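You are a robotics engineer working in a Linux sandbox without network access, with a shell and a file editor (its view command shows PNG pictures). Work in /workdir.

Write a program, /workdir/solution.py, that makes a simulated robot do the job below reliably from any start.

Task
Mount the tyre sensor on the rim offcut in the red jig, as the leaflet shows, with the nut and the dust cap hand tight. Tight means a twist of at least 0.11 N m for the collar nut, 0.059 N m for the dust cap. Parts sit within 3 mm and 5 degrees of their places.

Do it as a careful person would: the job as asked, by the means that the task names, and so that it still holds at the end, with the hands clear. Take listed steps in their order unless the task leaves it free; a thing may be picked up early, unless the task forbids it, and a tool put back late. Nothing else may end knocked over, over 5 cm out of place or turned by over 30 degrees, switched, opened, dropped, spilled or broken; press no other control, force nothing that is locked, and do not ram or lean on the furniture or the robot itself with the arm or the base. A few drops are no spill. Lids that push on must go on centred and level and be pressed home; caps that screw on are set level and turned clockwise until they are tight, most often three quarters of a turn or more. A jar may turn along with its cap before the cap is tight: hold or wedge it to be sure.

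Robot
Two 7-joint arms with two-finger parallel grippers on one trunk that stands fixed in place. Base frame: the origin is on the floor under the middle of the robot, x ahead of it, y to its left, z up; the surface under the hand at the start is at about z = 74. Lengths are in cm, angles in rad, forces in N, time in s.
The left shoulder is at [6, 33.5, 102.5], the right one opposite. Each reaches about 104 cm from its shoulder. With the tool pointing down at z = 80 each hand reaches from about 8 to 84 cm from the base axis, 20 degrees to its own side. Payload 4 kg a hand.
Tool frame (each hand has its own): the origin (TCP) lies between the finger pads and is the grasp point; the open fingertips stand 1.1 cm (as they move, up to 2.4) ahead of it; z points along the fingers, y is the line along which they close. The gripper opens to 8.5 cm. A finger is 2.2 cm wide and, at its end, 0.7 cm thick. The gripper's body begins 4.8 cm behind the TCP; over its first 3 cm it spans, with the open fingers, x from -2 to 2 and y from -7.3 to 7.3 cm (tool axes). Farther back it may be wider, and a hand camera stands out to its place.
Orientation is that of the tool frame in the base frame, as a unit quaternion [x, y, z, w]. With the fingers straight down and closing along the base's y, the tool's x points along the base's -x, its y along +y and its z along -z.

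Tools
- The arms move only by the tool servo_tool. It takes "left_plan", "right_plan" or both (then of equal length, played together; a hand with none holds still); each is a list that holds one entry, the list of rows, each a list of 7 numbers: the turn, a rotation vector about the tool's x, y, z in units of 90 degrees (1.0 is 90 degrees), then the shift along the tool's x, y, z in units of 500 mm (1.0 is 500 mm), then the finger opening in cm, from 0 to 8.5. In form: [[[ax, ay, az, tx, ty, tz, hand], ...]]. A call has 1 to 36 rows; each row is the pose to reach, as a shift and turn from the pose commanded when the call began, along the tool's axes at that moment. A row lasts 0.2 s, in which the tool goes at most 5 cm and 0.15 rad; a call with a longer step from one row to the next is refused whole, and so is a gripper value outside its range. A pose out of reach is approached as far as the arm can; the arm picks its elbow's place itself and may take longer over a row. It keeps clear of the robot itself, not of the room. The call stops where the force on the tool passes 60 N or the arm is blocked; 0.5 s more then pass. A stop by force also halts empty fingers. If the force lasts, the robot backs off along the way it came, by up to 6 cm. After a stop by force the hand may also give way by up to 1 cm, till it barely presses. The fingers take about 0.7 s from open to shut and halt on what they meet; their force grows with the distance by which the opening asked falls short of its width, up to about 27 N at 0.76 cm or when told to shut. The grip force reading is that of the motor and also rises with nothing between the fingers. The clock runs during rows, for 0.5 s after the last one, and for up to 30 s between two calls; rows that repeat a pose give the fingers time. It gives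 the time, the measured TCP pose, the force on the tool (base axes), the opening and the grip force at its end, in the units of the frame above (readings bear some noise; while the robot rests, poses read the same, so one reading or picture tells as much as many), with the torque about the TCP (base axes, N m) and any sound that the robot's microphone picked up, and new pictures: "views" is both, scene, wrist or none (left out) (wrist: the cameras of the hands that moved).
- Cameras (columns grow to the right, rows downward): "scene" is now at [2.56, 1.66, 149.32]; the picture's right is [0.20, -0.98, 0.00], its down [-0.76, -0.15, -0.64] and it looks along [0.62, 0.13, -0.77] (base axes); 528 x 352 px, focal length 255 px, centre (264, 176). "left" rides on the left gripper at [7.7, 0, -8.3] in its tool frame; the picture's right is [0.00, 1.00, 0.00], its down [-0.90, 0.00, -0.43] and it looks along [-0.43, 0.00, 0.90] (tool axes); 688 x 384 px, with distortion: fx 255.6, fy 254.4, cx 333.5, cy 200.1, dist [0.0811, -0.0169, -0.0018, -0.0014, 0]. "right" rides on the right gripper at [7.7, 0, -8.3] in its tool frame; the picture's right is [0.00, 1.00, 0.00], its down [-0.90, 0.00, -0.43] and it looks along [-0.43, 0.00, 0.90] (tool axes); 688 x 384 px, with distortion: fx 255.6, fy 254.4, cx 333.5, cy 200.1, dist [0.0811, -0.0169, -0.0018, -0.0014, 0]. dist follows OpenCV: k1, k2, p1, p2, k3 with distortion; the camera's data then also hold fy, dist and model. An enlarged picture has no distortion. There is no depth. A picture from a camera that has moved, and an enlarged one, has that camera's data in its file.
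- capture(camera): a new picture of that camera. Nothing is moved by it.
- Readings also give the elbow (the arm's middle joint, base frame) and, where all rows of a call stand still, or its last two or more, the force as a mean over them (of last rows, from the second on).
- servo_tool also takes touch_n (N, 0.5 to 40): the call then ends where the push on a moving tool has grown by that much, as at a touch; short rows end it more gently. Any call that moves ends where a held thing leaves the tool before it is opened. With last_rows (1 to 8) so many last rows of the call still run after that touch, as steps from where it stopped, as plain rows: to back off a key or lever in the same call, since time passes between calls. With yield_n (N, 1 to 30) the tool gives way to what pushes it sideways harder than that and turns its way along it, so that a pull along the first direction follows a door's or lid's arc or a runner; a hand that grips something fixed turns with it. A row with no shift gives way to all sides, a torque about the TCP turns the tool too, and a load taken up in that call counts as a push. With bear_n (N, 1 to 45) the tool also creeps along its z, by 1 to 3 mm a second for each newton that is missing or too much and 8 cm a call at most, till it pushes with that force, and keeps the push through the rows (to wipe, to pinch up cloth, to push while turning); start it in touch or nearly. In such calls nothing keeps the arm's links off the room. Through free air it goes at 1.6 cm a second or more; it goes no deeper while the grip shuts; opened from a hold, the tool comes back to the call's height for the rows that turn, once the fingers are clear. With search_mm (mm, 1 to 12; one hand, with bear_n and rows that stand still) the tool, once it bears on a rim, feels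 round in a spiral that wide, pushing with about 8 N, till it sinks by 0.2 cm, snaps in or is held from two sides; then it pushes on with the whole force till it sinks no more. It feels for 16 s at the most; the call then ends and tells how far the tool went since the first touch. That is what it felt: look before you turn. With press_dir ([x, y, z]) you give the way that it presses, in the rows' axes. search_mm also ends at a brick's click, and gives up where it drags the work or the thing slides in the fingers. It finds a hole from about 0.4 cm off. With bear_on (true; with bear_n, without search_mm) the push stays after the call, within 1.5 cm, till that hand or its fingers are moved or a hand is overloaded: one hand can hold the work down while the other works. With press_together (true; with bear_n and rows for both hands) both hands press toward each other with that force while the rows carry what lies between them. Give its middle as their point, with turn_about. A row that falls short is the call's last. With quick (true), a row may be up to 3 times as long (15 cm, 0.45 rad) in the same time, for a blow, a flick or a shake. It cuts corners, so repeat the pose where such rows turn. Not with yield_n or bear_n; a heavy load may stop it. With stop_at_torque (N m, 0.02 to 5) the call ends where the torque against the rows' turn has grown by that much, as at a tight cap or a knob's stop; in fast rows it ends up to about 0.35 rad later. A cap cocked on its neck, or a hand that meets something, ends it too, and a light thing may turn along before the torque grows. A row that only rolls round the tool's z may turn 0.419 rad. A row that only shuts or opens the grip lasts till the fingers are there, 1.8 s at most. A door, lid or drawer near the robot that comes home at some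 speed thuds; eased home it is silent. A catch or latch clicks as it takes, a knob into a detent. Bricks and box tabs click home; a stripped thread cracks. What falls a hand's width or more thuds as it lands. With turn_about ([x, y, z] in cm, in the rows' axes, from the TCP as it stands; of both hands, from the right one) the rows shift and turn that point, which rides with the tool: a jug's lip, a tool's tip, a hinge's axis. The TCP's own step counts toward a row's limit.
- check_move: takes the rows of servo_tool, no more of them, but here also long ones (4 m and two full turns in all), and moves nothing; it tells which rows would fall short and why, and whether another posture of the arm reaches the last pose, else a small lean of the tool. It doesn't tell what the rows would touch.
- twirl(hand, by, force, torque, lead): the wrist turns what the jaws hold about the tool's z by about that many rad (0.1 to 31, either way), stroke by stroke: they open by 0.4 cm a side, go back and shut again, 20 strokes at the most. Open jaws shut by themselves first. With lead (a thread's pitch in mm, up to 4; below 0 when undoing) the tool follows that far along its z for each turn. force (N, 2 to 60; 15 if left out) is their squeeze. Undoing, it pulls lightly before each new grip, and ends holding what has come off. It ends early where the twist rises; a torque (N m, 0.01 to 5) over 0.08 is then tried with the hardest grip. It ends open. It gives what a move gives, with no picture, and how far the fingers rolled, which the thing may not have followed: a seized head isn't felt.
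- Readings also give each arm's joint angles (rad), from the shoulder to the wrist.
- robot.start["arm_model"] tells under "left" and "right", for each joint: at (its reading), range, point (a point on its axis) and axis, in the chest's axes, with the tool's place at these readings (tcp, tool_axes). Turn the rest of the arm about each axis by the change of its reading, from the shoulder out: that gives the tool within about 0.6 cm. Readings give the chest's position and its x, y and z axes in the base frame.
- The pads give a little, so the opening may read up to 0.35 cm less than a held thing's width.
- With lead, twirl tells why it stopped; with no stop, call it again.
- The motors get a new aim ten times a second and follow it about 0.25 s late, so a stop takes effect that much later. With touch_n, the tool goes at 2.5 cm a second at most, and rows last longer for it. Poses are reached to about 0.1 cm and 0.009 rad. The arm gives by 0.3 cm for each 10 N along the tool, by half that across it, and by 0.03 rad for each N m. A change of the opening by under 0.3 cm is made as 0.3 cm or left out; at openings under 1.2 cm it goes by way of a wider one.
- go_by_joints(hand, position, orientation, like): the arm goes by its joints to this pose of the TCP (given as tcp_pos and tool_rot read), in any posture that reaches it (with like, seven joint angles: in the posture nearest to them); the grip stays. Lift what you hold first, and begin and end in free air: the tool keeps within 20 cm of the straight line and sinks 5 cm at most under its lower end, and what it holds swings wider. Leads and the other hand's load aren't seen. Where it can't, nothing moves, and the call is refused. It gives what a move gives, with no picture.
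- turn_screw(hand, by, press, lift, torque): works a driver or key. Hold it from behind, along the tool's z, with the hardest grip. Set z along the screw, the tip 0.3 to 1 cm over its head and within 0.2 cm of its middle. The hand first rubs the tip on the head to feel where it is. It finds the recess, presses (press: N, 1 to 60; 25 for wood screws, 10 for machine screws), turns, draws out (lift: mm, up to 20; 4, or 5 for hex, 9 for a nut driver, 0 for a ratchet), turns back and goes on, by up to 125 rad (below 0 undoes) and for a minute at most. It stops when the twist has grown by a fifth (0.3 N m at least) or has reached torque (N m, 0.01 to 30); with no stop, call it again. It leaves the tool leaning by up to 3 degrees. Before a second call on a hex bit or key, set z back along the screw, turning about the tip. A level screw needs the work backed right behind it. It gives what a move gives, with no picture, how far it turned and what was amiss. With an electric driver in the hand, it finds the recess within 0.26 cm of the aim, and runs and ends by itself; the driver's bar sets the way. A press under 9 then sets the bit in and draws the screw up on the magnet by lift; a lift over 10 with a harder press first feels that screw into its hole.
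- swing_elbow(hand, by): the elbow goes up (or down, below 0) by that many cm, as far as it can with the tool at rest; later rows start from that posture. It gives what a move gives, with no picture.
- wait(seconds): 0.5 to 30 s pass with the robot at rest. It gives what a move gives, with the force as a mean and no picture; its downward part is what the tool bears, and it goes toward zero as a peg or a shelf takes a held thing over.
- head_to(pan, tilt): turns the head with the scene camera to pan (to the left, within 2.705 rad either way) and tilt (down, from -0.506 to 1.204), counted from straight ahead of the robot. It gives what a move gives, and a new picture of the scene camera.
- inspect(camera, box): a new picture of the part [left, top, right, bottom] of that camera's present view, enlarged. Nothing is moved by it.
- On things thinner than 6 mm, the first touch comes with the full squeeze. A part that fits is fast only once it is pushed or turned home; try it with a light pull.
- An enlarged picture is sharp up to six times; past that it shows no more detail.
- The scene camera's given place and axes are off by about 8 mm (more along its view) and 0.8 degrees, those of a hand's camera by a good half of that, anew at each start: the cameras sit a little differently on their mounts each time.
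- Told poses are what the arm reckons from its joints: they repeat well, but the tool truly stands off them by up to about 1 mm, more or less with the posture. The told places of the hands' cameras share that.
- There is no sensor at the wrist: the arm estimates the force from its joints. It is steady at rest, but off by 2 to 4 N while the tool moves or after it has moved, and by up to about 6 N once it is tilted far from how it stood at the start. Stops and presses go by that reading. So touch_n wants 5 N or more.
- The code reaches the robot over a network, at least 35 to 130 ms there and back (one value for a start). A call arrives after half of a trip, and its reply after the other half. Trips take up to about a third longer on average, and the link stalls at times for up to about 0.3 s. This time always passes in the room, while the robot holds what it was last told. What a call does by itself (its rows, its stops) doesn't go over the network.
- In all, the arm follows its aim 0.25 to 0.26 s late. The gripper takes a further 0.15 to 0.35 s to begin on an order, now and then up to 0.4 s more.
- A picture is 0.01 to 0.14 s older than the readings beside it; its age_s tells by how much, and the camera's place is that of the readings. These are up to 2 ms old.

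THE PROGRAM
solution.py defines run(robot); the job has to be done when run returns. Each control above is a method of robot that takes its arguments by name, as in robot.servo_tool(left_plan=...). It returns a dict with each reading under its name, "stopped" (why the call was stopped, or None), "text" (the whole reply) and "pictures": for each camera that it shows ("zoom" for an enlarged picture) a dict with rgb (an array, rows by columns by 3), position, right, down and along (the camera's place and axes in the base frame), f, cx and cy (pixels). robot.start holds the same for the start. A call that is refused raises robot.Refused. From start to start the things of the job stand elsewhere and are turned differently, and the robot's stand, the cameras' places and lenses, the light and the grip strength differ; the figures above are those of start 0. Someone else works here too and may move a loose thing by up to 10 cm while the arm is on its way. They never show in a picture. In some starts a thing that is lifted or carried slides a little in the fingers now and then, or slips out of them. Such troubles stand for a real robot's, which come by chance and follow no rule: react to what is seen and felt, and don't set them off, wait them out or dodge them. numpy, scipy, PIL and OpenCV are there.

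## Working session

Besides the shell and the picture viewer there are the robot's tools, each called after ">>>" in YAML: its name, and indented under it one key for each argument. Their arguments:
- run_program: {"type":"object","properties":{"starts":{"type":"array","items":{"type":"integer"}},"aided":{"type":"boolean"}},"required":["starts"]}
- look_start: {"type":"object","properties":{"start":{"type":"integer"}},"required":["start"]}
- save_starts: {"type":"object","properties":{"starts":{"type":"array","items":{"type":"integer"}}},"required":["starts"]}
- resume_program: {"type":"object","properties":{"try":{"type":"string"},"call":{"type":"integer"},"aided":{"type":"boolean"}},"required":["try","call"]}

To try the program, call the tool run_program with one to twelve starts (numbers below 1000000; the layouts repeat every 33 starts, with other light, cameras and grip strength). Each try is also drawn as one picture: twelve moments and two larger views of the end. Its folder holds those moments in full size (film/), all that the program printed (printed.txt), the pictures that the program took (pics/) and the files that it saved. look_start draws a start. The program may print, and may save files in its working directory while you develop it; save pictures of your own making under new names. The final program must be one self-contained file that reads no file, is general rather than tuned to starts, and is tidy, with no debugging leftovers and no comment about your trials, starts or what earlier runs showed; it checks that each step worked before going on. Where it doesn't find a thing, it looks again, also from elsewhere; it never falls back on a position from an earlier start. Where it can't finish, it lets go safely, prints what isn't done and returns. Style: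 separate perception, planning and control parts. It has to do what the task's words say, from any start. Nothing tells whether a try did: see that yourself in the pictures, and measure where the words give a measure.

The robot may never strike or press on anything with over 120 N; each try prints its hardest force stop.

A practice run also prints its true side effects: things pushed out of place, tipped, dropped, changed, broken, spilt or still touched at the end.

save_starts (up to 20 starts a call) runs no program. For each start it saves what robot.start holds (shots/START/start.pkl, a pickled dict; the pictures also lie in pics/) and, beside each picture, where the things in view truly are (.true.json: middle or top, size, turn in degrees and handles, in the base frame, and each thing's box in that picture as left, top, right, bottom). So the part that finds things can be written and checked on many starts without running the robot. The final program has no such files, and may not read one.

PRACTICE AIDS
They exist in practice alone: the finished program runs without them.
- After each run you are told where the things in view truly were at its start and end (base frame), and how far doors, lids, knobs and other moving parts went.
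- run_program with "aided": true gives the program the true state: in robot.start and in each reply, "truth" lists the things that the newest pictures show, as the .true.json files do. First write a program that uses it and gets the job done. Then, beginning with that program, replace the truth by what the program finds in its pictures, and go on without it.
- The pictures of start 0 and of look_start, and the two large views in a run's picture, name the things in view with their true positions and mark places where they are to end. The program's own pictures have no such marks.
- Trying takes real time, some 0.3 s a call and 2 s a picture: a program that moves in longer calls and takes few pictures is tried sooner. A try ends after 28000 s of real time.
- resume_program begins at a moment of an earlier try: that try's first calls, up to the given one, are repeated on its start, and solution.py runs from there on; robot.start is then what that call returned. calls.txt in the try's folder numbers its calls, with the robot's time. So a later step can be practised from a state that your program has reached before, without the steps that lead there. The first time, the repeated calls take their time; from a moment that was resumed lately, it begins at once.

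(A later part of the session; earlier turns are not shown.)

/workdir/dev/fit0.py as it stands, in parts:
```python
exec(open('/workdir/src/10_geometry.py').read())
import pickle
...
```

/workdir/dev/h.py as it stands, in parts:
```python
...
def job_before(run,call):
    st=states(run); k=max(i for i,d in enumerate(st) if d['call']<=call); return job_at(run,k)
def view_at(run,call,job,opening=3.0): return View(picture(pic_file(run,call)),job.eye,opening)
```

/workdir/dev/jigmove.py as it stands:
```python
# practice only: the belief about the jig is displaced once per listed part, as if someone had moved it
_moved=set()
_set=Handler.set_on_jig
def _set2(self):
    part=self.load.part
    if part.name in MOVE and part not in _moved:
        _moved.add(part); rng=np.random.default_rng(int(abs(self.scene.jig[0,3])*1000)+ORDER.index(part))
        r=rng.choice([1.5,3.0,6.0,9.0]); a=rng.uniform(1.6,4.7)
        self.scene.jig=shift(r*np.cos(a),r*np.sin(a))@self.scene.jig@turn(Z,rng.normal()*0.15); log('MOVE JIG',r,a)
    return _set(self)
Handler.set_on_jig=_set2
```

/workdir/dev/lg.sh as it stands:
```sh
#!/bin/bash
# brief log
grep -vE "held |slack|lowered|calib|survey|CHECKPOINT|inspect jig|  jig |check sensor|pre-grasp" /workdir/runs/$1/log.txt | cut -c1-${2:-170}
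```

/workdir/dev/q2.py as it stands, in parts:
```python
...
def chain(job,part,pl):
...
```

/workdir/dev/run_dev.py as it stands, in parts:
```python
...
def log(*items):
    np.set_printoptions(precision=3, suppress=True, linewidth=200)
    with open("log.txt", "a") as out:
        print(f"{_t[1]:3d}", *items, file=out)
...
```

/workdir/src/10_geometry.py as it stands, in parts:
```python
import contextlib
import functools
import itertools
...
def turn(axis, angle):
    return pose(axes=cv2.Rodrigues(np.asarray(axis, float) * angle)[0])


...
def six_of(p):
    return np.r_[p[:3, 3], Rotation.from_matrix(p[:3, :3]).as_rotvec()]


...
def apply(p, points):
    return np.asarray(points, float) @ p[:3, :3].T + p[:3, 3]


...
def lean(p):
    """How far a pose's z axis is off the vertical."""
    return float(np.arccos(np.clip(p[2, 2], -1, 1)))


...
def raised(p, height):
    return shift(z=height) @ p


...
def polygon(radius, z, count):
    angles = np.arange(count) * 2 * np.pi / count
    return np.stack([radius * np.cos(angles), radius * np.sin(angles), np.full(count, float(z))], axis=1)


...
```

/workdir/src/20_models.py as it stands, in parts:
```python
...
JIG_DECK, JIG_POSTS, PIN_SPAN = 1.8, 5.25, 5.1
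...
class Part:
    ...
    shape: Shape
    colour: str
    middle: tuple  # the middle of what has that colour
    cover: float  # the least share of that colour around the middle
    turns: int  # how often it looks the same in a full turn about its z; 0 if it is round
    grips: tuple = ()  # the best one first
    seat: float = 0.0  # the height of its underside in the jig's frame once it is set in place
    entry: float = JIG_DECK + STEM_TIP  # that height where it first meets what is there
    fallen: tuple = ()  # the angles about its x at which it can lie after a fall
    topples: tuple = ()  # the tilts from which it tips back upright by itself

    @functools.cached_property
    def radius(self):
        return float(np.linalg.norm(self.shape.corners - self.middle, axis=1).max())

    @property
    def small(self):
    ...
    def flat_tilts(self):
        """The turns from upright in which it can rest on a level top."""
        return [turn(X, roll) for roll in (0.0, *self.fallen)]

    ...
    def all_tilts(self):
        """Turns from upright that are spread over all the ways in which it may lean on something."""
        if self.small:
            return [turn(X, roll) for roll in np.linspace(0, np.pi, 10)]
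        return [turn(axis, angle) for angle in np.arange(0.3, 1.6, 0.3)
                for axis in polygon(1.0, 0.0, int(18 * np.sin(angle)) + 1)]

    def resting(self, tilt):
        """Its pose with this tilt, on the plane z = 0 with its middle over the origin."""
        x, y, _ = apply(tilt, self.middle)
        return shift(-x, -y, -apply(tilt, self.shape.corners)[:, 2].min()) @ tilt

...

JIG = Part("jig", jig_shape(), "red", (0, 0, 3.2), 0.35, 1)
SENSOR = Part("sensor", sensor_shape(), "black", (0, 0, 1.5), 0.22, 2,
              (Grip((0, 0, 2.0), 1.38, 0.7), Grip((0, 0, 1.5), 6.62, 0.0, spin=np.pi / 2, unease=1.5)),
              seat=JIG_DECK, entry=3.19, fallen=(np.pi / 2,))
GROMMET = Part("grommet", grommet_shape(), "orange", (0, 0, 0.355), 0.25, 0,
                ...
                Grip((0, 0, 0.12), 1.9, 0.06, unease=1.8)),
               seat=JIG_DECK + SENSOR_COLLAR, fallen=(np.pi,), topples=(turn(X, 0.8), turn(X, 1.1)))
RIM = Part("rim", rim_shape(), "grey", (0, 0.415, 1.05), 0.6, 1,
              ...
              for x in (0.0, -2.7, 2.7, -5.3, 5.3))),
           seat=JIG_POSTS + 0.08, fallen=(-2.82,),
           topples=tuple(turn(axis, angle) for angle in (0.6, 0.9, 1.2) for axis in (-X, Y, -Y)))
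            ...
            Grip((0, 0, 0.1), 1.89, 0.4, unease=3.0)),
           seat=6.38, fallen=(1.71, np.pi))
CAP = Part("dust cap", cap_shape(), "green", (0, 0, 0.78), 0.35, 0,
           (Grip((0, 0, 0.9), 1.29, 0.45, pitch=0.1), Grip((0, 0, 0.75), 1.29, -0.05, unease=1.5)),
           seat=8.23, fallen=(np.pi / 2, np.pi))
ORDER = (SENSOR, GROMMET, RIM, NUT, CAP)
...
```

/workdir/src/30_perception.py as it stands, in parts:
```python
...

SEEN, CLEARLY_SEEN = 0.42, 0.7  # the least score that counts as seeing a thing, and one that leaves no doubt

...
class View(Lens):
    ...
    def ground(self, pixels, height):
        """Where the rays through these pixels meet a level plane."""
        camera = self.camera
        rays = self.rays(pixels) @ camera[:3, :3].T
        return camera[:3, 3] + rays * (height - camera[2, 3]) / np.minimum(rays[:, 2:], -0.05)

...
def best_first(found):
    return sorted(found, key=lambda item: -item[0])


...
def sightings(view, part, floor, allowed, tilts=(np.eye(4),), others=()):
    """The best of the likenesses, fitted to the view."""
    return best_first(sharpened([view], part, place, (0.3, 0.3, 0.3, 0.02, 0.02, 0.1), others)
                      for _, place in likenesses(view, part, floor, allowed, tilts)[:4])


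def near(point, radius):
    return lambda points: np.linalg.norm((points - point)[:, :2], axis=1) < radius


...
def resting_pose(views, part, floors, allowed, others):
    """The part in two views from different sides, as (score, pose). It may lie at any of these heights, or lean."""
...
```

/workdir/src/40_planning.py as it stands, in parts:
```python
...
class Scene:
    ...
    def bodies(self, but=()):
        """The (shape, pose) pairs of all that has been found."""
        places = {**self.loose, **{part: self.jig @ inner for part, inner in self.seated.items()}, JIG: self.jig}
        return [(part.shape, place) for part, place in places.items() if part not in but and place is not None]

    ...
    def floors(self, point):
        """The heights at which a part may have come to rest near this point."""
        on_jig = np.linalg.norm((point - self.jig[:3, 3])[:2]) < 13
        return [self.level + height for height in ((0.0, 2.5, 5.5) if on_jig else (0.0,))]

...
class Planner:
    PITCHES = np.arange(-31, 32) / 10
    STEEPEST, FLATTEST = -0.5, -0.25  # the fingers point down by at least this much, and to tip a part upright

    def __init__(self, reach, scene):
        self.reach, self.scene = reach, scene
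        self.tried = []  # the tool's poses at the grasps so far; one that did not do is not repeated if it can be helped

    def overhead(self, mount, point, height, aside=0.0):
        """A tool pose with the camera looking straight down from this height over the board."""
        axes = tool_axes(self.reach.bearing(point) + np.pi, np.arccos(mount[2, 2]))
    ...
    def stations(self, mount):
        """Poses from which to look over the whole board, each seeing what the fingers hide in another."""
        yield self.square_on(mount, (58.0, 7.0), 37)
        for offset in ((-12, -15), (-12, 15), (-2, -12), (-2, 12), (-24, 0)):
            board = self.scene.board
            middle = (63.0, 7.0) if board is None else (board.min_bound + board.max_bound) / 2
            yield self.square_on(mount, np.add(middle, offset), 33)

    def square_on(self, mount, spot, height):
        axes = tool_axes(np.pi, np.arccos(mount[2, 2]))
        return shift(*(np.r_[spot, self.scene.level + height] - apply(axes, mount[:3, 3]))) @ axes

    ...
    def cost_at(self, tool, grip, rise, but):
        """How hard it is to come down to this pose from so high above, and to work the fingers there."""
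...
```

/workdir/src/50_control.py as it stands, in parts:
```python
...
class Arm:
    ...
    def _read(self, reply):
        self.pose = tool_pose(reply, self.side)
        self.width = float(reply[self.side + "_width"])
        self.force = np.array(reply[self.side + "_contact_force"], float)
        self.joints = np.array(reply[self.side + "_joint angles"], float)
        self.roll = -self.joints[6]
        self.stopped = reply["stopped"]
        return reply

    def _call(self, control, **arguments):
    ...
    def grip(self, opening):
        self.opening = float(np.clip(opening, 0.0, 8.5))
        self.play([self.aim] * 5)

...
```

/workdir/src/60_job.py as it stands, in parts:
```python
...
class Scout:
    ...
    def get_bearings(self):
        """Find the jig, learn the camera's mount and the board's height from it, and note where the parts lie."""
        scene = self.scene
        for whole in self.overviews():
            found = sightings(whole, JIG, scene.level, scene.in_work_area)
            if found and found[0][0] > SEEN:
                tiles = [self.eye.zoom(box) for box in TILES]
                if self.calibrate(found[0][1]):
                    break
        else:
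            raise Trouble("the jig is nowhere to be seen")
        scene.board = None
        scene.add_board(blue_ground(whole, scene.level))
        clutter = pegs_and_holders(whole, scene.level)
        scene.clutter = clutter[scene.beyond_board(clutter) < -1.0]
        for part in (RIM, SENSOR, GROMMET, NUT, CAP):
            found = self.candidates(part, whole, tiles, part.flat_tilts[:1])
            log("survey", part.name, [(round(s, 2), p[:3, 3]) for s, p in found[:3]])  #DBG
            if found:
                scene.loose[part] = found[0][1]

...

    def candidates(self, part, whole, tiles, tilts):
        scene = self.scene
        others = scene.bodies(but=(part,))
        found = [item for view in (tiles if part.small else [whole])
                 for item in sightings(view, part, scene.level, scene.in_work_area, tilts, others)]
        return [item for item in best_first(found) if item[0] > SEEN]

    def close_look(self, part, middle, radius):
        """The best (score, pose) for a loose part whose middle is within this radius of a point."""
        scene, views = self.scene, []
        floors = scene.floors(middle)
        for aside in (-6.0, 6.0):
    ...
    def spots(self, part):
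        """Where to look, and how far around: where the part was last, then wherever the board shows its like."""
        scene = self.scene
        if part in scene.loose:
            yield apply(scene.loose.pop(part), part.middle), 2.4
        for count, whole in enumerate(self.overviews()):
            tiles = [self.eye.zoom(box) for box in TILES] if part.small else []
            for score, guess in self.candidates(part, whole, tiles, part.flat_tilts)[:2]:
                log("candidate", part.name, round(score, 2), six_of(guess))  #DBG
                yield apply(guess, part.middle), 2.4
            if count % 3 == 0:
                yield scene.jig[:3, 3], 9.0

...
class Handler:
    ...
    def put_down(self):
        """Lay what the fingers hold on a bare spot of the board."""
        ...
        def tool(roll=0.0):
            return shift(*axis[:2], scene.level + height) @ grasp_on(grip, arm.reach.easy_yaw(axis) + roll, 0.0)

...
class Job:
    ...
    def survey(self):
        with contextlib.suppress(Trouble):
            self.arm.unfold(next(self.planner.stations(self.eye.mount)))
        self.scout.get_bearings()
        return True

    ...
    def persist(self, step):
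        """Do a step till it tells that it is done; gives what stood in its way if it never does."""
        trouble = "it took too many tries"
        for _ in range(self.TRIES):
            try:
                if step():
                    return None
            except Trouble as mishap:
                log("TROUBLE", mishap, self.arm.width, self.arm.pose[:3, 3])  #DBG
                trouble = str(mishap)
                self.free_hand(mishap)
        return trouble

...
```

View /workdir/pics/m.png

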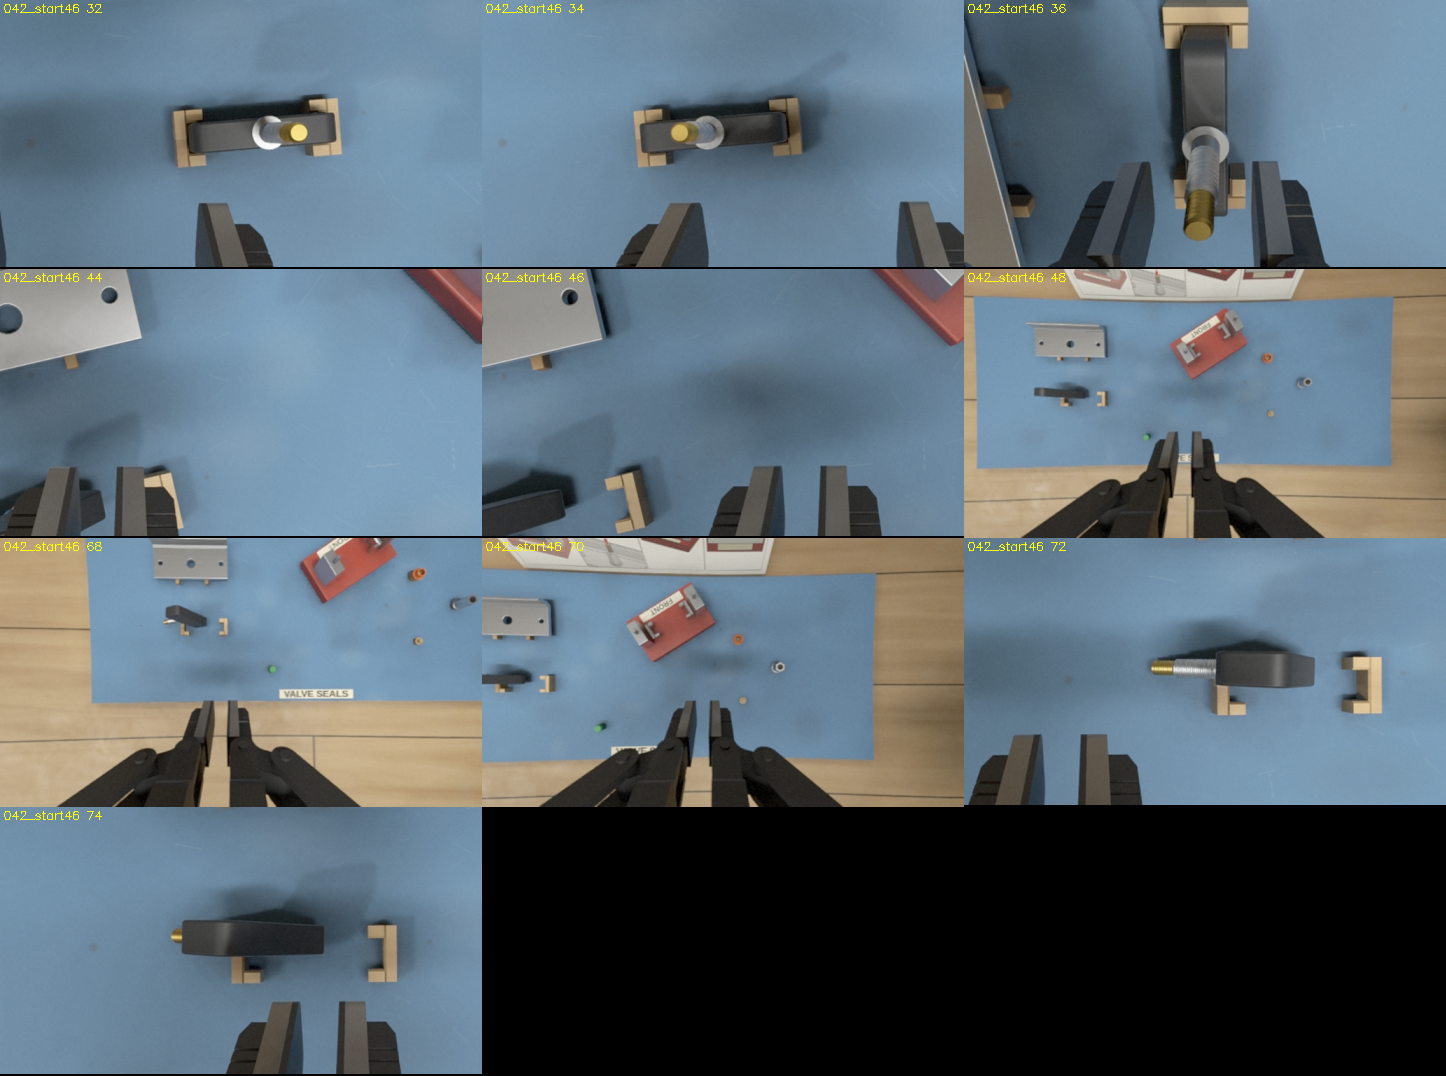

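```bash
cd /workdir && python3 - <<'E'
import re
p='src/20_models.py'; s=open(p).read()
s=s.replace("""    fallen: tuple = ()  # the angles about its x at which it can lie after a fall""","""    fallen: tuple = ()  # the tilts in which it can lie after a fall""")
s=s.replace("""        return [turn(X, roll) for roll in (0.0, *self.fallen)]""","""        return [np.eye(4), *self.fallen]""")
s=s.replace("""        return [turn(axis, angle) for angle in np.arange(0.3, 1.6, 0.3)
                for axis in polygon(1.0, 0.0, int(18 * np.sin(angle)) + 1)]""","""        return [turn(apply(turn(Z, spin), X), angle) for angle in np.arange(0.3, 3.0, 0.3)
                for spin in np.linspace(0, 2 * np.pi / self.turns, int(18 * np.sin(angle) / self.turns) + 1, False)]""")
s=s.replace("""seat=JIG_DECK, entry=3.19, fallen=(np.pi / 2,))""","""seat=JIG_DECK, entry=3.19, fallen=(ON_SIDE, turn(Y, 2.13)), topples=(turn(Y, 0.3), turn(Y, 0.6)))""")
s=s.replace("fallen=(np.pi,), topples","fallen=(UPSIDE_DOWN,), topples")
s=s.replace("fallen=(-2.82,),","fallen=(turn(X, -2.82),),")
s=s.replace("fallen=(1.71, np.pi))","fallen=(turn(X, 1.71), UPSIDE_DOWN))")
s=s.replace("fallen=(np.pi / 2, np.pi))","fallen=(ON_SIDE, UPSIDE_DOWN))")
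s=s.replace("""JIG = Part("jig",""","""ON_SIDE, UPSIDE_DOWN = turn(X, np.pi / 2), turn(X, np.pi)

JIG = Part("jig",""")
open(p,'w').write(s)
E
cat dev/q2.py | head -60; cat dev/q7.py
```

```text
exec(open('/workdir/dev/h.py').read())
def chain(job,part,pl):
    out=[]
    for step in range(4):
        try: grip,grasp=job.planner.taking(part,pl)
        except TypeError as e: out.append('FAIL'); break
        c=job.planner.placing(part,grip,inverse(grasp)) if lean(pl)<FALLEN else None
        out.append(f'g{part.grips.index(grip)} lean{np.pi-lean(pl@grasp):.2f}')
        if c: out.append(f'placed {c[0]:.1f}'); break
        c=(0,job.planner.laying(part,grip,inverse(grasp))); pl=part.tidied(c[1],job.scene.level); z=apply(pl,part.shape.corners)[:,2].min()-job.scene.level
        out.append(f'-> {lean(pl):.2f} drop {z:.1f} lean{np.pi-lean(c[1]@grasp):.2f} {pl[:2,3]}')
        if any(abs(lean(a)-lean(pl))<0.02 for a in part.topples): pl=upright((*pl[:2,3],job.scene.level),heading(pl))
    return out
if __name__=='__main__' and len(sys.argv)==1:
  for run,calls,part,mid in (('038_start9',(59,61),SENSOR,None),('038_start3',(45,47),SENSOR,None),('038_start9',(229,231),RIM,None),('038_start3',(185,187),RIM,None),('038_start3',(24,26),SENSOR,None)):
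    job=job_before(run,calls[0]); vs=[view_at(run,c,job,8.0) for c in calls]; sc=job.scene
    mid=np.mean([v.ground([v.size/2],sc.level+1.5)[0] for v in vs],axis=0); t=time.time()
    s,pl=resting_pose(vs,part,sc.floors(mid),near(mid,2.4),sc.bodies(but=(part,)))
    print(run,part.name,round(s,2),six_of(raised(pl,-sc.level)),round(time.time()-t,1)); sc.loose[part]=pl; t=time.time()
    print(chain(job,part,pl),round(time.time()-t,1))
exec(open('/workdir/dev/q2.py').read().split("if __name__")[0])
for run,call,part,six in (('040_start3',315,CAP,[61.059,3.35,76.911,0,0,0]),('040_start9',324,CAP,[56.591,22.888,75.679,1.52,-0.01,-0.011]),('040_start9',293,CAP,[50.127,13.979,75.765,1.244,1.085,1.122]),('040_start3',175,NUT,[63.417,0.417,81.915,1.461,1.145,0.953]),('040_start9',163,RIM,[65.419,45.107,75.063,0,0,-3.077])):
    job=job_before(run,call); t=time.time(); pl=nudge(np.array(six,float)); job.scene.loose[part]=pl; print(run,part.name,chain(job,part,pl),round(time.time()-t,1),flush=True)
```

```bash
cd /workdir && cat > dev/q8.py <<'E'
exec(open('/workdir/dev/q2.py').read().split("if __name__")[0])
for run,calls,part in (('042_start46',(72,74),SENSOR),('042_start46',(50,52),SENSOR),('042_start46',(60,62),SENSOR)):
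    job=job_before(run,calls[0]); vs=[view_at(run,c,job,1.0) for c in calls]; sc=job.scene
    mid=np.mean([v.ground([v.size/2],sc.level+1.5)[0] for v in vs],axis=0); t=time.time()
    sc.loose.pop(part,None)
    s,pl=resting_pose(vs,part,sc.floors(mid),near(mid,2.4),sc.bodies(but=(part,)))
    print(run,part.name,round(s,2),six_of(raised(pl,-sc.level)),round(lean(pl),2),round(time.time()-t,1)); sc.loose[part]=pl; t=time.time()
    if s>0.5: print(chain(job,part,pl),round(time.time()-t,1))
E
OMP_NUM_THREADS=1 timeout 570 python3 -u dev/q8.py; OMP_NUM_THREADS=1 timeout 570 python3 -u dev/q2.py
```

```text
  flat sensor [(129, 0.82, array([60.77, 30.09,  4.22, -1.59,  1.65,  0.85]))]
  leaning sensor [(129, 0.82, array([60.77, 30.09,  4.22, -1.59,  1.65,  0.85])), (129, 0.82, array([60.77, 30.09,  4.22, -1.59,  1.65,  0.85]))]
042_start46 sensor 0.82 [60.77 30.09  4.22 -1.59  1.65  0.85] 2.16 16.6
['g0 lean0.76', '-> 0.30 drop 0.0 lean1.10 [53.12 11.28]', 'g0 lean0.00', 'placed 0.1'] 4.2
  flat sensor [(139, 0.81, array([60.77, 30.08,  4.2 , -1.59,  1.65,  0.85]))]
  leaning sensor [(139, 0.81, array([60.77, 30.08,  4.2 , -1.59,  1.65,  0.85])), (139, 0.81, array([60.77, 30.08,  4.2 , -1.59,  1.65,  0.85]))]
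042_start46 sensor 0.81 [60.77 30.08  4.2  -1.59  1.65  0.85] 2.16 17.7
['g0 lean0.76', '-> 0.30 drop 0.0 lean1.10 [53.12 11.28]', 'g0 lean0.00', 'placed 0.1'] 4.1
  flat sensor [(142, 0.82, array([60.76, 30.1 ,  4.2 , -1.6 ,  1.65,  0.85]))]
  leaning sensor [(142, 0.82, array([60.76, 30.1 ,  4.2 , -1.6 ,  1.65,  0.85])), (141, 0.82, array([60.76, 30.1 ,  4.2 , -1.6 ,  1.65,  0.85]))]
042_start46 sensor 0.82 [60.76 30.1   4.2  -1.6   1.65  0.85] 2.16 15.1
['g0 lean0.76', '-> 0.30 drop 0.0 lean1.10 [53.12 11.28]', 'g0 lean0.00', 'placed 0.1'] 4.0
  flat sensor [(200, 0.77, array([53.48, 22.96,  0.75,  1.57, -0.01,  0.03]))]
  leaning sensor [(200, 0.77, array([53.48, 22.96,  0.75,  1.57, -0.01,  0.03])), (200, 0.77, array([53.48, 22.96,  0.75,  1.57, -0.01,  0.03]))]
038_start9 sensor 0.77 [53.48 22.96  0.75  1.57 -0.01  0.03] 14.8
['g1 lean0.87', '-> 0.00 drop 0.0 lean0.70 [53.5 23.5]', 'g0 lean0.00', 'placed 0.2'] 0.9
  flat sensor [(196, 0.76, array([73.01,  0.  ,  2.6 ,  1.59, -1.05, -0.34]))]
  leaning sensor [(197, 0.76, array([73.  ,  0.01,  2.61,  1.59, -1.05, -0.34])), (197, 0.76, array([73.  ,  0.  ,  2.61,  1.59, -1.05, -0.34]))]
038_start3 sensor 0.76 [73.    0.01  2.61  1.59 -1.05 -0.34] 35.0
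['g1 lean0.43', '-> 1.57 drop 0.0 lean0.63 [59.3  19.75]', 'g1 lean0.97', '-> 0.00 drop 0.0 lean0.60 [56.5 19. ]', 'g0 lean0.00', 'placed 0.1'] 3.2
  flat rim [(80, 0.57, array([64.19, 10.99,  4.65, -2.28, -1.35,  0.38]))]
  leaning rim [(241, 0.75, array([63.43, 11.39,  4.46, -0.66,  1.12, -1.83])), (240, 0.75, array([63.43, 11.39,  4.47, -0.66,  1.12, -1.83]))]
038_start9 rim 0.75 [63.43 11.39  4.46 -0.66  1.12 -1.83] 80.4
['g11 lean0.47', '-> 0.60 drop 0.0 lean0.97 [58.   40.56]', 'g1 lean0.00', 'placed 0.2'] 3.6
  flat rim [(0, 0.0, array([  0.  ,   0.  , -75.14,   0.  ,   0.  ,   0.  ]))]
  leaning rim [(252, 0.76, array([66.76,  4.23,  5.08, -0.92,  1.07, -1.46])), (251, 0.76, array([66.76,  4.23,  5.08, -0.92,  1.07, -1.46]))]
038_start3 rim 0.76 [66.76  4.23  5.08 -0.92  1.07 -1.46] 68.9
['g10 lean0.31', '-> 0.60 drop 0.0 lean0.97 [59.03 18.19]', 'g1 lean0.00', 'placed 0.1'] 5.5
  flat sensor [(191, 0.78, array([64.95, 33.88,  0.05, -0.01, -0.01,  1.56]))]
038_start3 sensor 0.78 [64.93 33.88  0.    0.    0.    1.56] 3.9
['g0 lean0.00', 'placed 0.1'] 0.1
```

```bash
cd /workdir && python3 - <<'E'
p='src/60_job.py'; s=open(p).read()
s=s.replace("""            found = self.candidates(part, whole, tiles, part.flat_tilts[:1])
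            log("survey", part.name, [(round(s, 2), p[:3, 3]) for s, p in found[:3]])  #DBG
            if found:
""","""            found = self.candidates(part, whole, tiles, part.flat_tilts[:1])
            log("survey", part.name, [(round(s, 2), p[:3, 3]) for s, p in found[:3]])  #DBG
            if found and found[0][0] > SEEN:
""")
s=s.replace("""    def candidates(self, part, whole, tiles, tilts):
        scene = self.scene
        others = scene.bodies(but=(part,))
        found = [item for view in (tiles if part.small else [whole])
                 for item in sightings(view, part, scene.level, scene.in_work_area, tilts, others)]
        return [item for item in best_first(found) if item[0] > SEEN]
""","""    def candidates(self, part, whole, tiles, tilts):
        \"\"\"What looks like the part in an overview, as (score, pose): the best first, and each spot only once.\"\"\"
        scene, distinct = self.scene, []
        others = scene.bodies(but=(part,))
        found = [item for view in (tiles if part.small else [whole])
                 for item in sightings(view, part, scene.level, scene.in_work_area, tilts, others)]
        for score, place in best_first(found):
            if score > GLIMPSED and all(part.apart(place, other) > 2.0 for _, other in distinct):
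                distinct.append((score, place))
        return distinct
""")
open(p,'w').write(s)
p='src/30_perception.py'; s=open(p).read()
s=s.replace("""SEEN, CLEARLY_SEEN = 0.42, 0.7  # the least score that counts as seeing a thing, and one that leaves no doubt""",
"""GLIMPSED, SEEN, CLEARLY_SEEN = 0.3, 0.42, 0.7  # scores: worth a closer look, enough to go by, and beyond doubt""")
open(p,'w').write(s)
p='src/20_models.py'; s=open(p).read()
s=s.replace("""    def resting(self, tilt):""","""    def apart(self, place, other):
        \"\"\"How far its middle at one pose is from its middle at another.\"\"\"
        return float(np.linalg.norm(apply(place, self.middle) - apply(other, self.middle)))

    def resting(self, tilt):""")
open(p,'w').write(s)
E
cat build.sh; ./build.sh 042_start46 42; for r in 39 40 44; do echo == $r; dev/lg.sh 042_start$r 160 | grep -v -e "flat " -e "placing" -e gripped | head -40; done
```

```text
#!/bin/bash
# usage: build.sh            -> dev build;  build.sh RUN CALL [extra files] -> dev build resuming from a checkpoint;  build.sh final
cd /workdir
if [ "$1" = final ]; then
  cat src/*.py | grep -v '#DBG$' > solution.py
else
  cat src/[0-6]*.py dev/run_dev.py > solution.py
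  if [ -n "$2" ] && [ -d "runs/$1" ]; then
    echo "STATE=$(grep "^{\"call\": $2," runs/$1/state.jsonl | tail -1)" >> solution.py; shift 2
  fi
  [ -n "$1" ] && cat "$@" >> solution.py
fi
python3 -c "exec(open('solution.py').read())"
== 39
  1 STEP move the right arm aside None
 21 STEP find the jig None
 26 taking sensor 0 [59.966 29.01  75.159  0.     0.     1.571] [59.966 29.01  78.907  0.     0.     1.571]
 40   part above its seat by -0.0 [-0.022 -0.027]
 48 STEP fit the sensor None
 52 taking grommet 0 [67.945 -6.96  76.009  0.     0.    -0.   ] [67.509 -6.524 78.122 -0.212 -0.212  2.356]
 66   part above its seat by 0.06 [0.013 0.007]
 74   check grommet 0.77 [-0.026 -0.034  5.028  0.005  0.016 -2.356]
 74 STEP fit the grommet None
 78 taking rim 0 [70.453 31.018 76.019  0.     0.    -1.569] [70.863 31.019 77.766  0.     0.     1.572]
 85 TROUBLE a part slipped out of the fingers 1.15 [69.48 30.14 89.59]
 91 taking rim 0 [69.807 30.937 76.014  0.     0.    -1.451] [70.214 30.986 77.762  0.     0.     1.69 ]
 99 TROUBLE a part slipped out of the fingers 0.18 [50.81 17.31 89.64]
106 taking rim 1 [51.442 18.544 75.159  0.     0.     0.883] [51.125 18.804 77.137 -0.     0.     4.025]
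111 TROUBLE a part slipped out of the fingers 4.11 [51.18 18.73 79.52]
118 taking rim 1 [51.861 18.237 75.159  0.     0.     0.89 ] [51.542 18.495 77.137 -0.     0.     4.032]
132   part above its seat by 0.44 [-0.01  -0.021]
135   part above its seat by 0.46 [-0.03  -0.001]
138   part above its seat by 0.46 [ 0.02  -0.001]
141   part above its seat by 0.44 [ 0.03  -0.001]
144   part above its seat by 0.45 [ 0.02  -0.021]
146   part above its seat by 0.97 [ 0.07  -0.011]
149   part above its seat by 0.43 [-0.01  -0.011]
152   part above its seat by 0.47 [-0.09   0.069]
155   part above its seat by -0.02 [ 0.02  -0.001]
164   check rim 0.92 [ 0.075 -0.048  5.369 -0.02  -0.001 -0.001]
164 STEP fit the rim None
168 taking collar nut 0 [59.467 -4.038 75.159  0.     0.    -0.034] [59.285 -3.696 78.318 -0.176 -0.094  2.061]
182   part above its seat by 0.03 [ 0.02  -0.044]
187   twirl None [ 0.012 -0.075  0.237]
190   twirl None [0.016 0.078 0.127]
193   twirl None [-0.003  0.03   0.137]
195   twirl the twist at the wrist rose to the torque asked for [0.014 0.056 0.017]
202   snug [1.59, 1.55, 1.44, 1.44, 1.48, 1.59]
210   check collar nut 0.75 [-0.029  0.017  5.778  0.001  0.002 -1.254]
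210   check rim 0.9 [-0.041  0.015  5.363 -0.012  0.001 -0.016]
210 STEP tighten the collar nut None
222   leaning dust cap [(0, 0.0, array([  0.   ,   0.   , -75.159,   0.   ,   0.   ,   0.   ]))]
230 candidate dust cap 0.91 [47.993 -7.351 75.138  0.     0.001  0.   ]
234 taking dust cap 0 [47.945 -7.349 75.159  0.     0.     0.   ] [47.846 -7.176 78.048 -0.087 -0.05   2.094]
== 40
  1 STEP move the right arm aside None
 21 STEP find the jig None
 26 taking sensor 0 [59.988 29.029 75.139  0.     0.     1.569] [59.988 29.029 78.887  0.    -0.     1.569]
 41   part above its seat by 0.02 [-0.03   0.021]
 49 STEP fit the sensor None
 53 taking grommet 0 [68.011 -6.945 75.94   0.     0.     0.002] [67.575 -6.509 78.053 -0.212 -0.212  2.358]
 67   part above its seat by 0.05 [-0.025 -0.024]
 75   check grommet 0.74 [ 0.026 -0.069  5.001  0.023  0.011 -2.356]
 75 STEP fit the grommet None
 79 taking rim 0 [70.506 31.048 76.008  0.     0.    -1.567] [70.916 31.05  77.756 -0.    -0.     4.716]
 95   part above its seat by 0.49 [-0.047 -0.055]
 98   part above its seat by 0.51 [-0.017 -0.075]
101   part above its seat by 0.03 [-0.037 -0.025]
109   check rim 0.95 [ 0.077 -0.053  5.352 -0.023  0.005  0.001]
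109 STEP fit the rim None
113 taking collar nut 0 [ 63.028 -13.922  75.488   0.      0.     -0.036] [ 62.847 -13.58   78.647  -0.177  -0.094   2.059]
127   part above its seat by -0.08 [-0.048 -0.055]
132   twirl None [-0.007  0.015  0.207]
134   twirl None [-0.044  0.093  0.137]
136   twirl None [0.028 0.098 0.097]
138   twirl the twist at the wrist rose to the torque asked for [-0.054  0.075  0.007]
144   snug [1.61, 1.49, 1.4, 1.49, 1.55]
152   check collar nut 0.74 [ 0.033  0.019  5.778 -0.003 -0.002 -1.836]
152   check rim 0.94 [ 0.036  0.03   5.342 -0.017  0.004 -0.012]
152 STEP tighten the collar nut None
157 taking dust cap 0 [58.018 17.761 75.139  0.     0.    -0.   ] [57.845 17.86  78.028 -0.05  -0.087  2.618]
159 TROUBLE the dust cap is no longer where it was 2.76 [57.87 17.85 81.07]
165   leaning dust cap [(0, 0.0, array([  0.   ,   0.   , -75.139,   0.   ,   0.   ,   0.   ]))]
173 candidate dust cap 0.89 [52.962 18.221 75.118  0.005 -0.001  0.   ]
177 taking dust cap 0 [53.001 18.253 75.139  0.     0.    -0.   ] [52.828 18.353 78.028 -0.05  -0.087  2.618]
191   part above its seat by 0.02 [0.026 0.045]
196   twirl None [-0.02   0.049  0.088]
198   twirl the twist at the wrist rose to the torque asked for [0.005 0.012 0.128]
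203   snug [1.27, 1.27, 1.27, 1.27]
211   check dust cap 0.87 [ 0.033  0.011  8.029  0.002 -0.006 -1.833]
211   check rim 0.93 [ 0.024  0.028  5.342 -0.012  0.002 -0.013]
211 STEP tighten the dust cap None
211 STEP put the jig back None
== 44
  1 STEP move the right arm aside None
 21 STEP find the jig None
 26 taking sensor 0 [60.044 28.961 75.156  0.     0.     1.57 ] [60.044 28.961 78.904  0.    -0.     1.57 ]
 43   part above its seat by 0.02 [-0.094 -0.019]
 52 STEP fit the sensor None
 56 taking grommet 0 [68.05  -7.019 75.966  0.     0.     0.   ] [67.614 -6.583 78.079 -0.212 -0.212  2.356]
 71   part above its seat by -0.02 [-0.055  0.023]
 80   check grommet 0.75 [ 0.017 -0.068  4.98   0.017 -0.017  0.785]
 80 STEP fit the grommet None
 84 taking rim 0 [70.522 30.969 76.017 -0.    -0.    -1.572] [70.932 30.969 77.765  0.    -0.     1.569]
100   part above its seat by 1.14 [ 0.042 -0.008]
103   part above its seat by 1.15 [0.072 0.072]
106   part above its seat by 1.16 [-0.008 -0.108]
109   part above its seat by 1.15 [ 0.052 -0.018]
112   part above its seat by 1.12 [-0.068  0.002]
115   part above its seat by 1.14 [0.072 0.002]
118   part above its seat by 0.01 [-0.148  0.112]
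127   check rim 0.9 [-0.085 -0.043  5.392 -0.01  -0.    -0.001]
127 STEP fit the rim None
131 taking collar nut 0 [ 59.372 -12.427  75.156   0.      0.      0.543] [ 59.034 -12.24   78.315  -0.097  -0.175   2.638]
145   part above its seat by -0.0 [-0.075  0.035]
150   twirl None [-0.068 -0.039  0.264]
152   twirl None [-0.111 -0.012 -0.006]
154   twirl None [-0.184 -0.073  0.254]
156   twirl the twist at the wrist rose to the torque asked for [ 0.07  -0.043 -0.026]
162   snug [1.48, 1.4, 1.44, 1.48, 1.56]
170   check collar nut 0.69 [-0.021  0.035  5.752 -0.    -0.001  0.069]
170   check rim 0.89 [-0.076  0.025  5.389  0.    -0.002 -0.016]
170 STEP tighten the collar nut None
174 taking dust cap 0 [55.038 22.568 75.156  0.     0.     0.   ] [54.865 22.668 78.045 -0.05  -0.087  2.618]
188   part above its seat by 0.03 [0.057 0.063]
193   twirl None [-0.027  0.009  0.115]
195   twirl the twist at the wrist rose to the torque asked for [ 0.007 -0.012 -0.055]
200   snug [1.28, 1.28, 1.28, 1.28]
208   check dust cap 0.86 [-0.002  0.042  7.989 -0.002 -0.012 -1.047]
208   check rim 0.88 [-0.067  0.026  5.393 -0.001 -0.006 -0.012]
208 STEP tighten the dust cap None
208 STEP put the jig back None
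```

>>> resume_program:
  try: "042_start46"
  call: 42

```text
start 46: the program ran to its end; ended at 710 s after 202 calls; force stops 0; side effects: none; picture: runs/043_start46/film.png
truly, at the start (base frame, cm): valve jig middle [72.1, 3.9, 78.3], turned 121.0 degrees; upright tyre sensor middle [60.0, 29.0, 78.7], turned -90.0 degrees; sealing grommet middle [68.0, -7.0, 76.3], turned -90.0 degrees; wheel rim offcut middle [70.9, 31.0, 76.9], turned -90.0 degrees; collar nut middle [63.0, -14.0, 76.4], turned -90.0 degrees; dust cap middle [52.4, 17.0, 75.9], turned -63.0 degrees; blue parts board middle [63.0, 9.0, 75.1], turned -90.0 degrees
truly, at the end (base frame, cm): valve jig middle [70.7, 4.6, 78.3], turned 122.0 degrees; upright tyre sensor middle [70.7, 4.7, 80.5], turned 122.0 degrees; sealing grommet middle [70.7, 4.7, 80.5], turned -98.0 degrees; wheel rim offcut middle [70.3, 4.5, 81.4], turned 122.0 degrees; collar nut middle [70.7, 4.7, 81.8], turned -159.0 degrees; dust cap middle [70.7, 4.7, 83.9], turned -71.0 degrees; blue parts board middle [63.0, 9.0, 75.1], turned -90.0 degrees; valve mount leaflet middle [89.8, 9.0, 87.3], turned -90.0 degrees
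```

```bash
cd /workdir && dev/lg.sh 043_start46 170 | head -24; cat src/*.py | grep -v '#DBG$' | awk 'length>120{print FILENAME": "NR": "$0}'; python3 -m pyflakes --version; cat dev/drops.py; cat dev/run_dev.py
```

```text
 46   flat sensor [(0, 0.0, array([  0.   ,   0.   , -75.115,   0.   ,   0.   ,   0.   ]))]
 46   leaning sensor [(0, 0.0, array([  0.   ,   0.   , -75.115,   0.   ,   0.   ,   0.   ]))]
 48 candidate sensor 0.83 [60.691 30.088 79.246 -1.568  1.627  0.846]
 52   flat sensor [(137, 0.81, array([60.76 , 30.106,  4.179, -1.595,  1.649,  0.849]))]
 52   leaning sensor [(137, 0.81, array([60.76 , 30.106,  4.179, -1.595,  1.649,  0.849])), (137, 0.81, array([60.76 , 30.106,  4.179, -1.595,  1.649,  0.849]))]
 52 taking sensor 0 [60.76  30.106 79.294 -1.595  1.649  0.849] [60.861 32.971 79.452 -0.759  0.024  4.675]
 57   gripped 1.48 [ 0.06  -0.027 -0.017  0.001  0.001  0.001] [-0.5 -1.   0.5]
 58 parking sensor [53.116 11.278 75.917 -0.079  0.293  0.52 ] [52.29  10.799 78.681  0.552 -0.953  3.665]
 70   flat sensor [(241, 0.81, array([53.023, 11.263,  0.044, -0.001, -0.002,  0.526]))]
 70 taking sensor 0 [53.019 11.264 75.115  0.     0.     0.526] [53.019 11.264 78.863 -0.     0.     3.667]
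 74   gripped 1.45 [ 0.008  0.003  0.015  0.002 -0.001  0.002] [0.7 0.  1.2]
 75 placing sensor 0.05 [70.724  4.652 80.648  0.003 -0.001  2.138]
 84   part above its seat by 0.03 [-0.064 -0.031]
 92 STEP fit the sensor None
 96   flat grommet [(184, 0.86, array([68.005, -6.979,  0.815, -0.02 , -0.015,  0.   ]))]
 97 taking grommet 0 [68.    -6.972 75.93   0.     0.     0.   ] [67.564 -6.536 78.042 -0.212 -0.212  2.356]
101   gripped 1.85 [ 0.014 -0.012  0.028 -0.001  0.002 -0.001] [-0.1 -2.2 -0.8]
102 placing grommet 0.9 [70.36   5.279 82.205 -0.255 -0.163  2.142]
111   part above its seat by -0.05 [ 0.021 -0.009]
119   check grommet 0.75 [ 0.035 -0.092  5.017  0.022  0.002 -2.356]
119 STEP fit the grommet None
123   flat rim [(374, 0.96, array([70.487, 31.032,  0.868, -0.003,  0.005, -1.568]))]
123 taking rim 0 [70.492 31.031 75.981  0.     0.    -1.568] [70.902 31.032 77.729 -0.    -0.     4.715]
128   gripped 5.55 [ 0.004 -0.017 -0.021  0.001 -0.001  0.002] [1.3 0.1 3. ]
-: 695:     """Rough poses in which the part may be resting at about this height in one view, as (evidence, pose), best first."""
-: 1101:         self.tried = []  # the tool's poses at the grasps so far; one that did not do is not repeated if it can be helped
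-: 1192:                 cost = grip.unease + 3 * abs(pitch - grip.pitch) + 3 * abs(tool[2, 1]) + self.cost_at(tool, grip, 3.0, (part,))
# practice only: lets each part fall once near the jig
_dropped=set()
_bring=Handler.bring_over
def _bring2(self,inner):
    load=self.load; part=load.part; arm=self.arm
    if part in _dropped or part.name not in DROP: return _bring(self,inner)
    _dropped.add(part)
    rng=np.random.default_rng(int(abs(self.scene.jig[0,3])*1000)+ORDER.index(part)+SEED)
    r=rng.choice([0.1,0.6,2.0,4.0]); a=rng.uniform(0,6.28); h=rng.uniform(0.7,4.5)
    t=shift(r*np.cos(a),r*np.sin(a),part.entry+h+(1.0 if not part.small else 0)-part.seat)@self.scene.jig@inner@inverse(load.held)@turn(Y,rng.normal()*0.12)
    log('DROP',part.name,r,round(a,1),round(h,1))
    self.scout.travel(raised(t,3)); arm.move(t); arm.grip(load.grip.opening+1)
    raise Dropped('practice drop')
Handler.bring_over=_bring2


import json as _json
STATE=None
_t=[0.0,0]
def log(*items):
    np.set_printoptions(precision=3, suppress=True, linewidth=200)
    with open("log.txt", "a") as out:
        print(f"{_t[1]:3d}", *items, file=out)
class Counting:
    def __init__(s,r): s._r=r; s.start=r.start; s.Refused=r.Refused
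    def __getattr__(s,name):
        f=getattr(s._r,name)
        def call(**k):
            _t[1]+=1; r=f(**k)
            t=r.get('text','')
            for line in t.splitlines():
                if any(w in line for w in ('sound','thud','crack','click','out of reach','slid','left the','blocked')): log('   !!',line[:200])
            for cam,p in r.get('pictures',{}).items():
                with open('pics.txt','a') as o: print(_t[1],cam,p['position'],p['f'],file=o)
            return r
        return call
PARTS={p.name:p for p in ORDER}
def dump(job,part):
    sc=job.scene
    d=dict(call=_t[1],step=ORDER.index(part),drawn=job.drawn.tolist(),mount=job.eye.mount.tolist(),told=job.eye.told_mount.tolist(),chroma=[float(x) for x in job.eye.board_chroma],level=float(sc.level),board=sc.board.points[sc.board.vertices].tolist(),clutter=np.round(sc.clutter,2).tolist(),jig=sc.jig.tolist(),
      loose={p.name:v.tolist() for p,v in sc.loose.items()},seated={p.name:v.tolist() for p,v in sc.seated.items()},opening=float(job.arm.opening))
    with open('state.jsonl','a') as o: print(_json.dumps(d),file=o)
    log('CHECKPOINT')
def restore(job,d):
    sc=job.scene; A=np.array; _t[1]=d['call']
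    job.eye.mount=A(d['mount']); job.eye.told_mount=A(d['told']); job.eye.board_chroma=A(d['chroma'],np.float32); sc.level=d['level']; sc.add_board(A(d['board'])); sc.clutter=A(d['clutter']); sc.jig=A(d['jig'])
    sc.loose={PARTS[k]:A(v) for k,v in d['loose'].items()}; sc.seated={PARTS[k]:A(v) for k,v in d['seated'].items()}; job.arm.opening=d['opening']; job.drawn=A(d.get('drawn',[0.,0,0])); d.setdefault('step',len(d['seated']))
_mount=Job.mount
def _mount2(self,part):
    dump(self,part); return _mount(self,part)
Job.mount=_mount2
def _remaining(self,steps):
    if not STATE: return steps
    n=2+STATE['step']
    return dict(list(steps.items())[n:])
Job.remaining=_remaining
def make_job(robot):
    robot=Counting(robot)
    if STATE:
        if 'left' not in robot.start.get('pictures',{}):
            robot.start=dict(robot.start); robot.start['pictures']={'left':robot.capture(camera='left')['pictures']['left']}
    job=Job(robot)
    if STATE: restore(job,STATE)
    return job
def run(robot):
    make_job(robot).do()
python3.13: No module named pyflakes
```

```bash
cd /workdir && python3 - <<'E'
def sub(p,a,b):
    s=open(p).read(); assert s.count(a)==1,(p,a,s.count(a)); open(p,'w').write(s.replace(a,b))
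sub('src/10_geometry.py','import contextlib\n','''"""Mounts a tyre sensor on the rim offcut in the red jig.

The leaflet's steps, in order: the sensor goes into the jig's slots, the grommet over its stem with the flange down,
the rim over the stem and the pins with its lip away from FRONT, then the collar nut and the dust cap, both hand tight.

The left arm does the work. Its camera is calibrated on the jig, and each part is measured by laying a model of its
edges on the pictures: where it lies, how it sits in the fingers, and how it sits on the jig afterwards. A part that
has been moved or has fallen is looked for again, stood upright if need be, and fitted anew.
"""

import contextlib
''')
sub('src/30_perception.py','''"""Rough poses in which the part may be resting at about this height in one view, as (evidence, pose), best first."""''','''"""Rough poses in which one view may show the part resting at about this height, as (evidence, pose), best first."""''')
sub('src/40_planning.py','''        self.tried = []  # the tool's poses at the grasps so far; one that did not do is not repeated if it can be helped''','''        self.tried = []  # the tool's poses at the grasps so far, so that one that failed is not chosen again''')
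sub('src/40_planning.py','''                cost = grip.unease + 3 * abs(pitch - grip.pitch) + 3 * abs(tool[2, 1]) + self.cost_at(tool, grip, 3.0, (part,))
''','''                cost = grip.unease + 3 * abs(pitch - grip.pitch) + 3 * abs(tool[2, 1])
                cost += self.cost_at(tool, grip, 3.0, (part,))
''')
sub('src/40_planning.py','''        yield self.square_on(mount, (58.0, 7.0), 37)
        for offset in ((-12, -15), (-12, 15), (-2, -12), (-2, 12), (-24, 0)):
            board = self.scene.board
            middle = (63.0, 7.0) if board is None else (board.min_bound + board.max_bound) / 2
''','''        yield self.square_on(mount, self.AHEAD, 37)
        for offset in ((-12, -15), (-12, 15), (-2, -12), (-2, 12), (-24, 0)):
            board = self.scene.board
            middle = self.AHEAD if board is None else (board.min_bound + board.max_bound) / 2
''')
sub('src/40_planning.py','''    PITCHES = np.arange(-31, 32) / 10
''','''    AHEAD = (58.0, 7.0)  # the first look is from over here, as far out as the hand gets with ease at that height
    PITCHES = np.arange(-31, 32) / 10
''')
sub('src/50_control.py','''        self.joints = np.array(reply[self.side + "_joint angles"], float)
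        self.roll = -self.joints[6]
        self.stopped = reply["stopped"]
        return reply
''','''        self.roll = -float(reply[self.side + "_joint angles"][6])
        self.stopped = reply["stopped"]
''')
sub('src/60_job.py','''            except Trouble as mishap:
''','''            except (Trouble, ValueError, ArithmeticError, self.robot.Refused) as mishap:
''')
E
grep -n "joints" src/*.py dev/run_dev.py dev/drops.py dev/jigmove.py; cat > dev/lint.py <<'E'
import ast,re,collections
s=open('/workdir/solution.py').read(); t=ast.parse(s)
names=collections.Counter(re.findall(r'[A-Za-z_]\w*',s))
for n in ast.walk(t):
    if isinstance(n,(ast.FunctionDef,ast.ClassDef)) and names[n.name]<2: print('unused',n.name)
    if isinstance(n,ast.FunctionDef):
        st={x.id for x in ast.walk(n) if isinstance(x,ast.Name) and isinstance(x.ctx,ast.Store)}|{a.arg for a in n.args.args}
        ld={x.id for x in ast.walk(n) if isinstance(x,ast.Name) and isinstance(x.ctx,ast.Load)}
        for v in st-ld-{'_','self'}: print('unused var',n.name,v)
    if isinstance(n,ast.Name) and isinstance(n.ctx,ast.Store) and names[n.id]<2: print('unused name',n.id)
    if isinstance(n,ast.Attribute) and isinstance(n.ctx,ast.Store) and names[n.attr]<2: print('unused attr',n.attr)
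for i,l in enumerate(s.split('\n')):
    if len(l)>120: print('long',i+1)
    if re.search(r'\blog\(|DBG|\bopen\(',l): print('debug',i+1,l)
print(len(s.split('\n')),'lines')
E
./build.sh final && python3 dev/lint.py
```

```text
src/50_control.py:80:        """Go to a pose high over the work by the joints, into the posture with the elbow up that Reach reckons with."""
src/50_control.py:83:        self._call("go_by_joints", hand=self.side, position=goal[:3, 3].tolist(), like=like,
unused var spots score
debug 511         self.tone = cv2.GaussianBlur(np.log(self.rgb + 25.0), (0, 0), 1.0)
debug 512         red, green, blue = cv2.split(cv2.GaussianBlur(np.log(self.rgb + 8.0), (0, 0), 1.0))
debug 556             tone = cv2.GaussianBlur(np.log(small + 25.0), (0, 0), 0.7)
1818 lines
```

```bash
cd /workdir && python3 - <<'E'
def sub(p,a,b):
    s=open(p).read(); assert s.count(a)==1,(p,a,s.count(a)); open(p,'w').write(s.replace(a,b))
sub('src/60_job.py','''            except (Trouble, ValueError, ArithmeticError, self.robot.Refused) as mishap:
                log("TROUBLE", mishap,''','''            except Exception as mishap:  # whatever went wrong, the hand is freed before the next try
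                log("TROUBLE", repr(mishap),''')
sub('src/60_job.py','''            with contextlib.suppress(Trouble):
                handler.put_down()''','''            with contextlib.suppress(Exception):
                handler.put_down()''')
sub('src/60_job.py','''            for score, guess in self.candidates(part, whole, tiles, part.flat_tilts)[:2]:
                log("candidate", part.name, round(score, 2), six_of(guess))  #DBG
''','''            for _, guess in self.candidates(part, whole, tiles, part.flat_tilts)[:2]:
                log("candidate", part.name, round(_, 2), six_of(guess))  #DBG
''')
E
./build.sh
```

```text
(no output)
```

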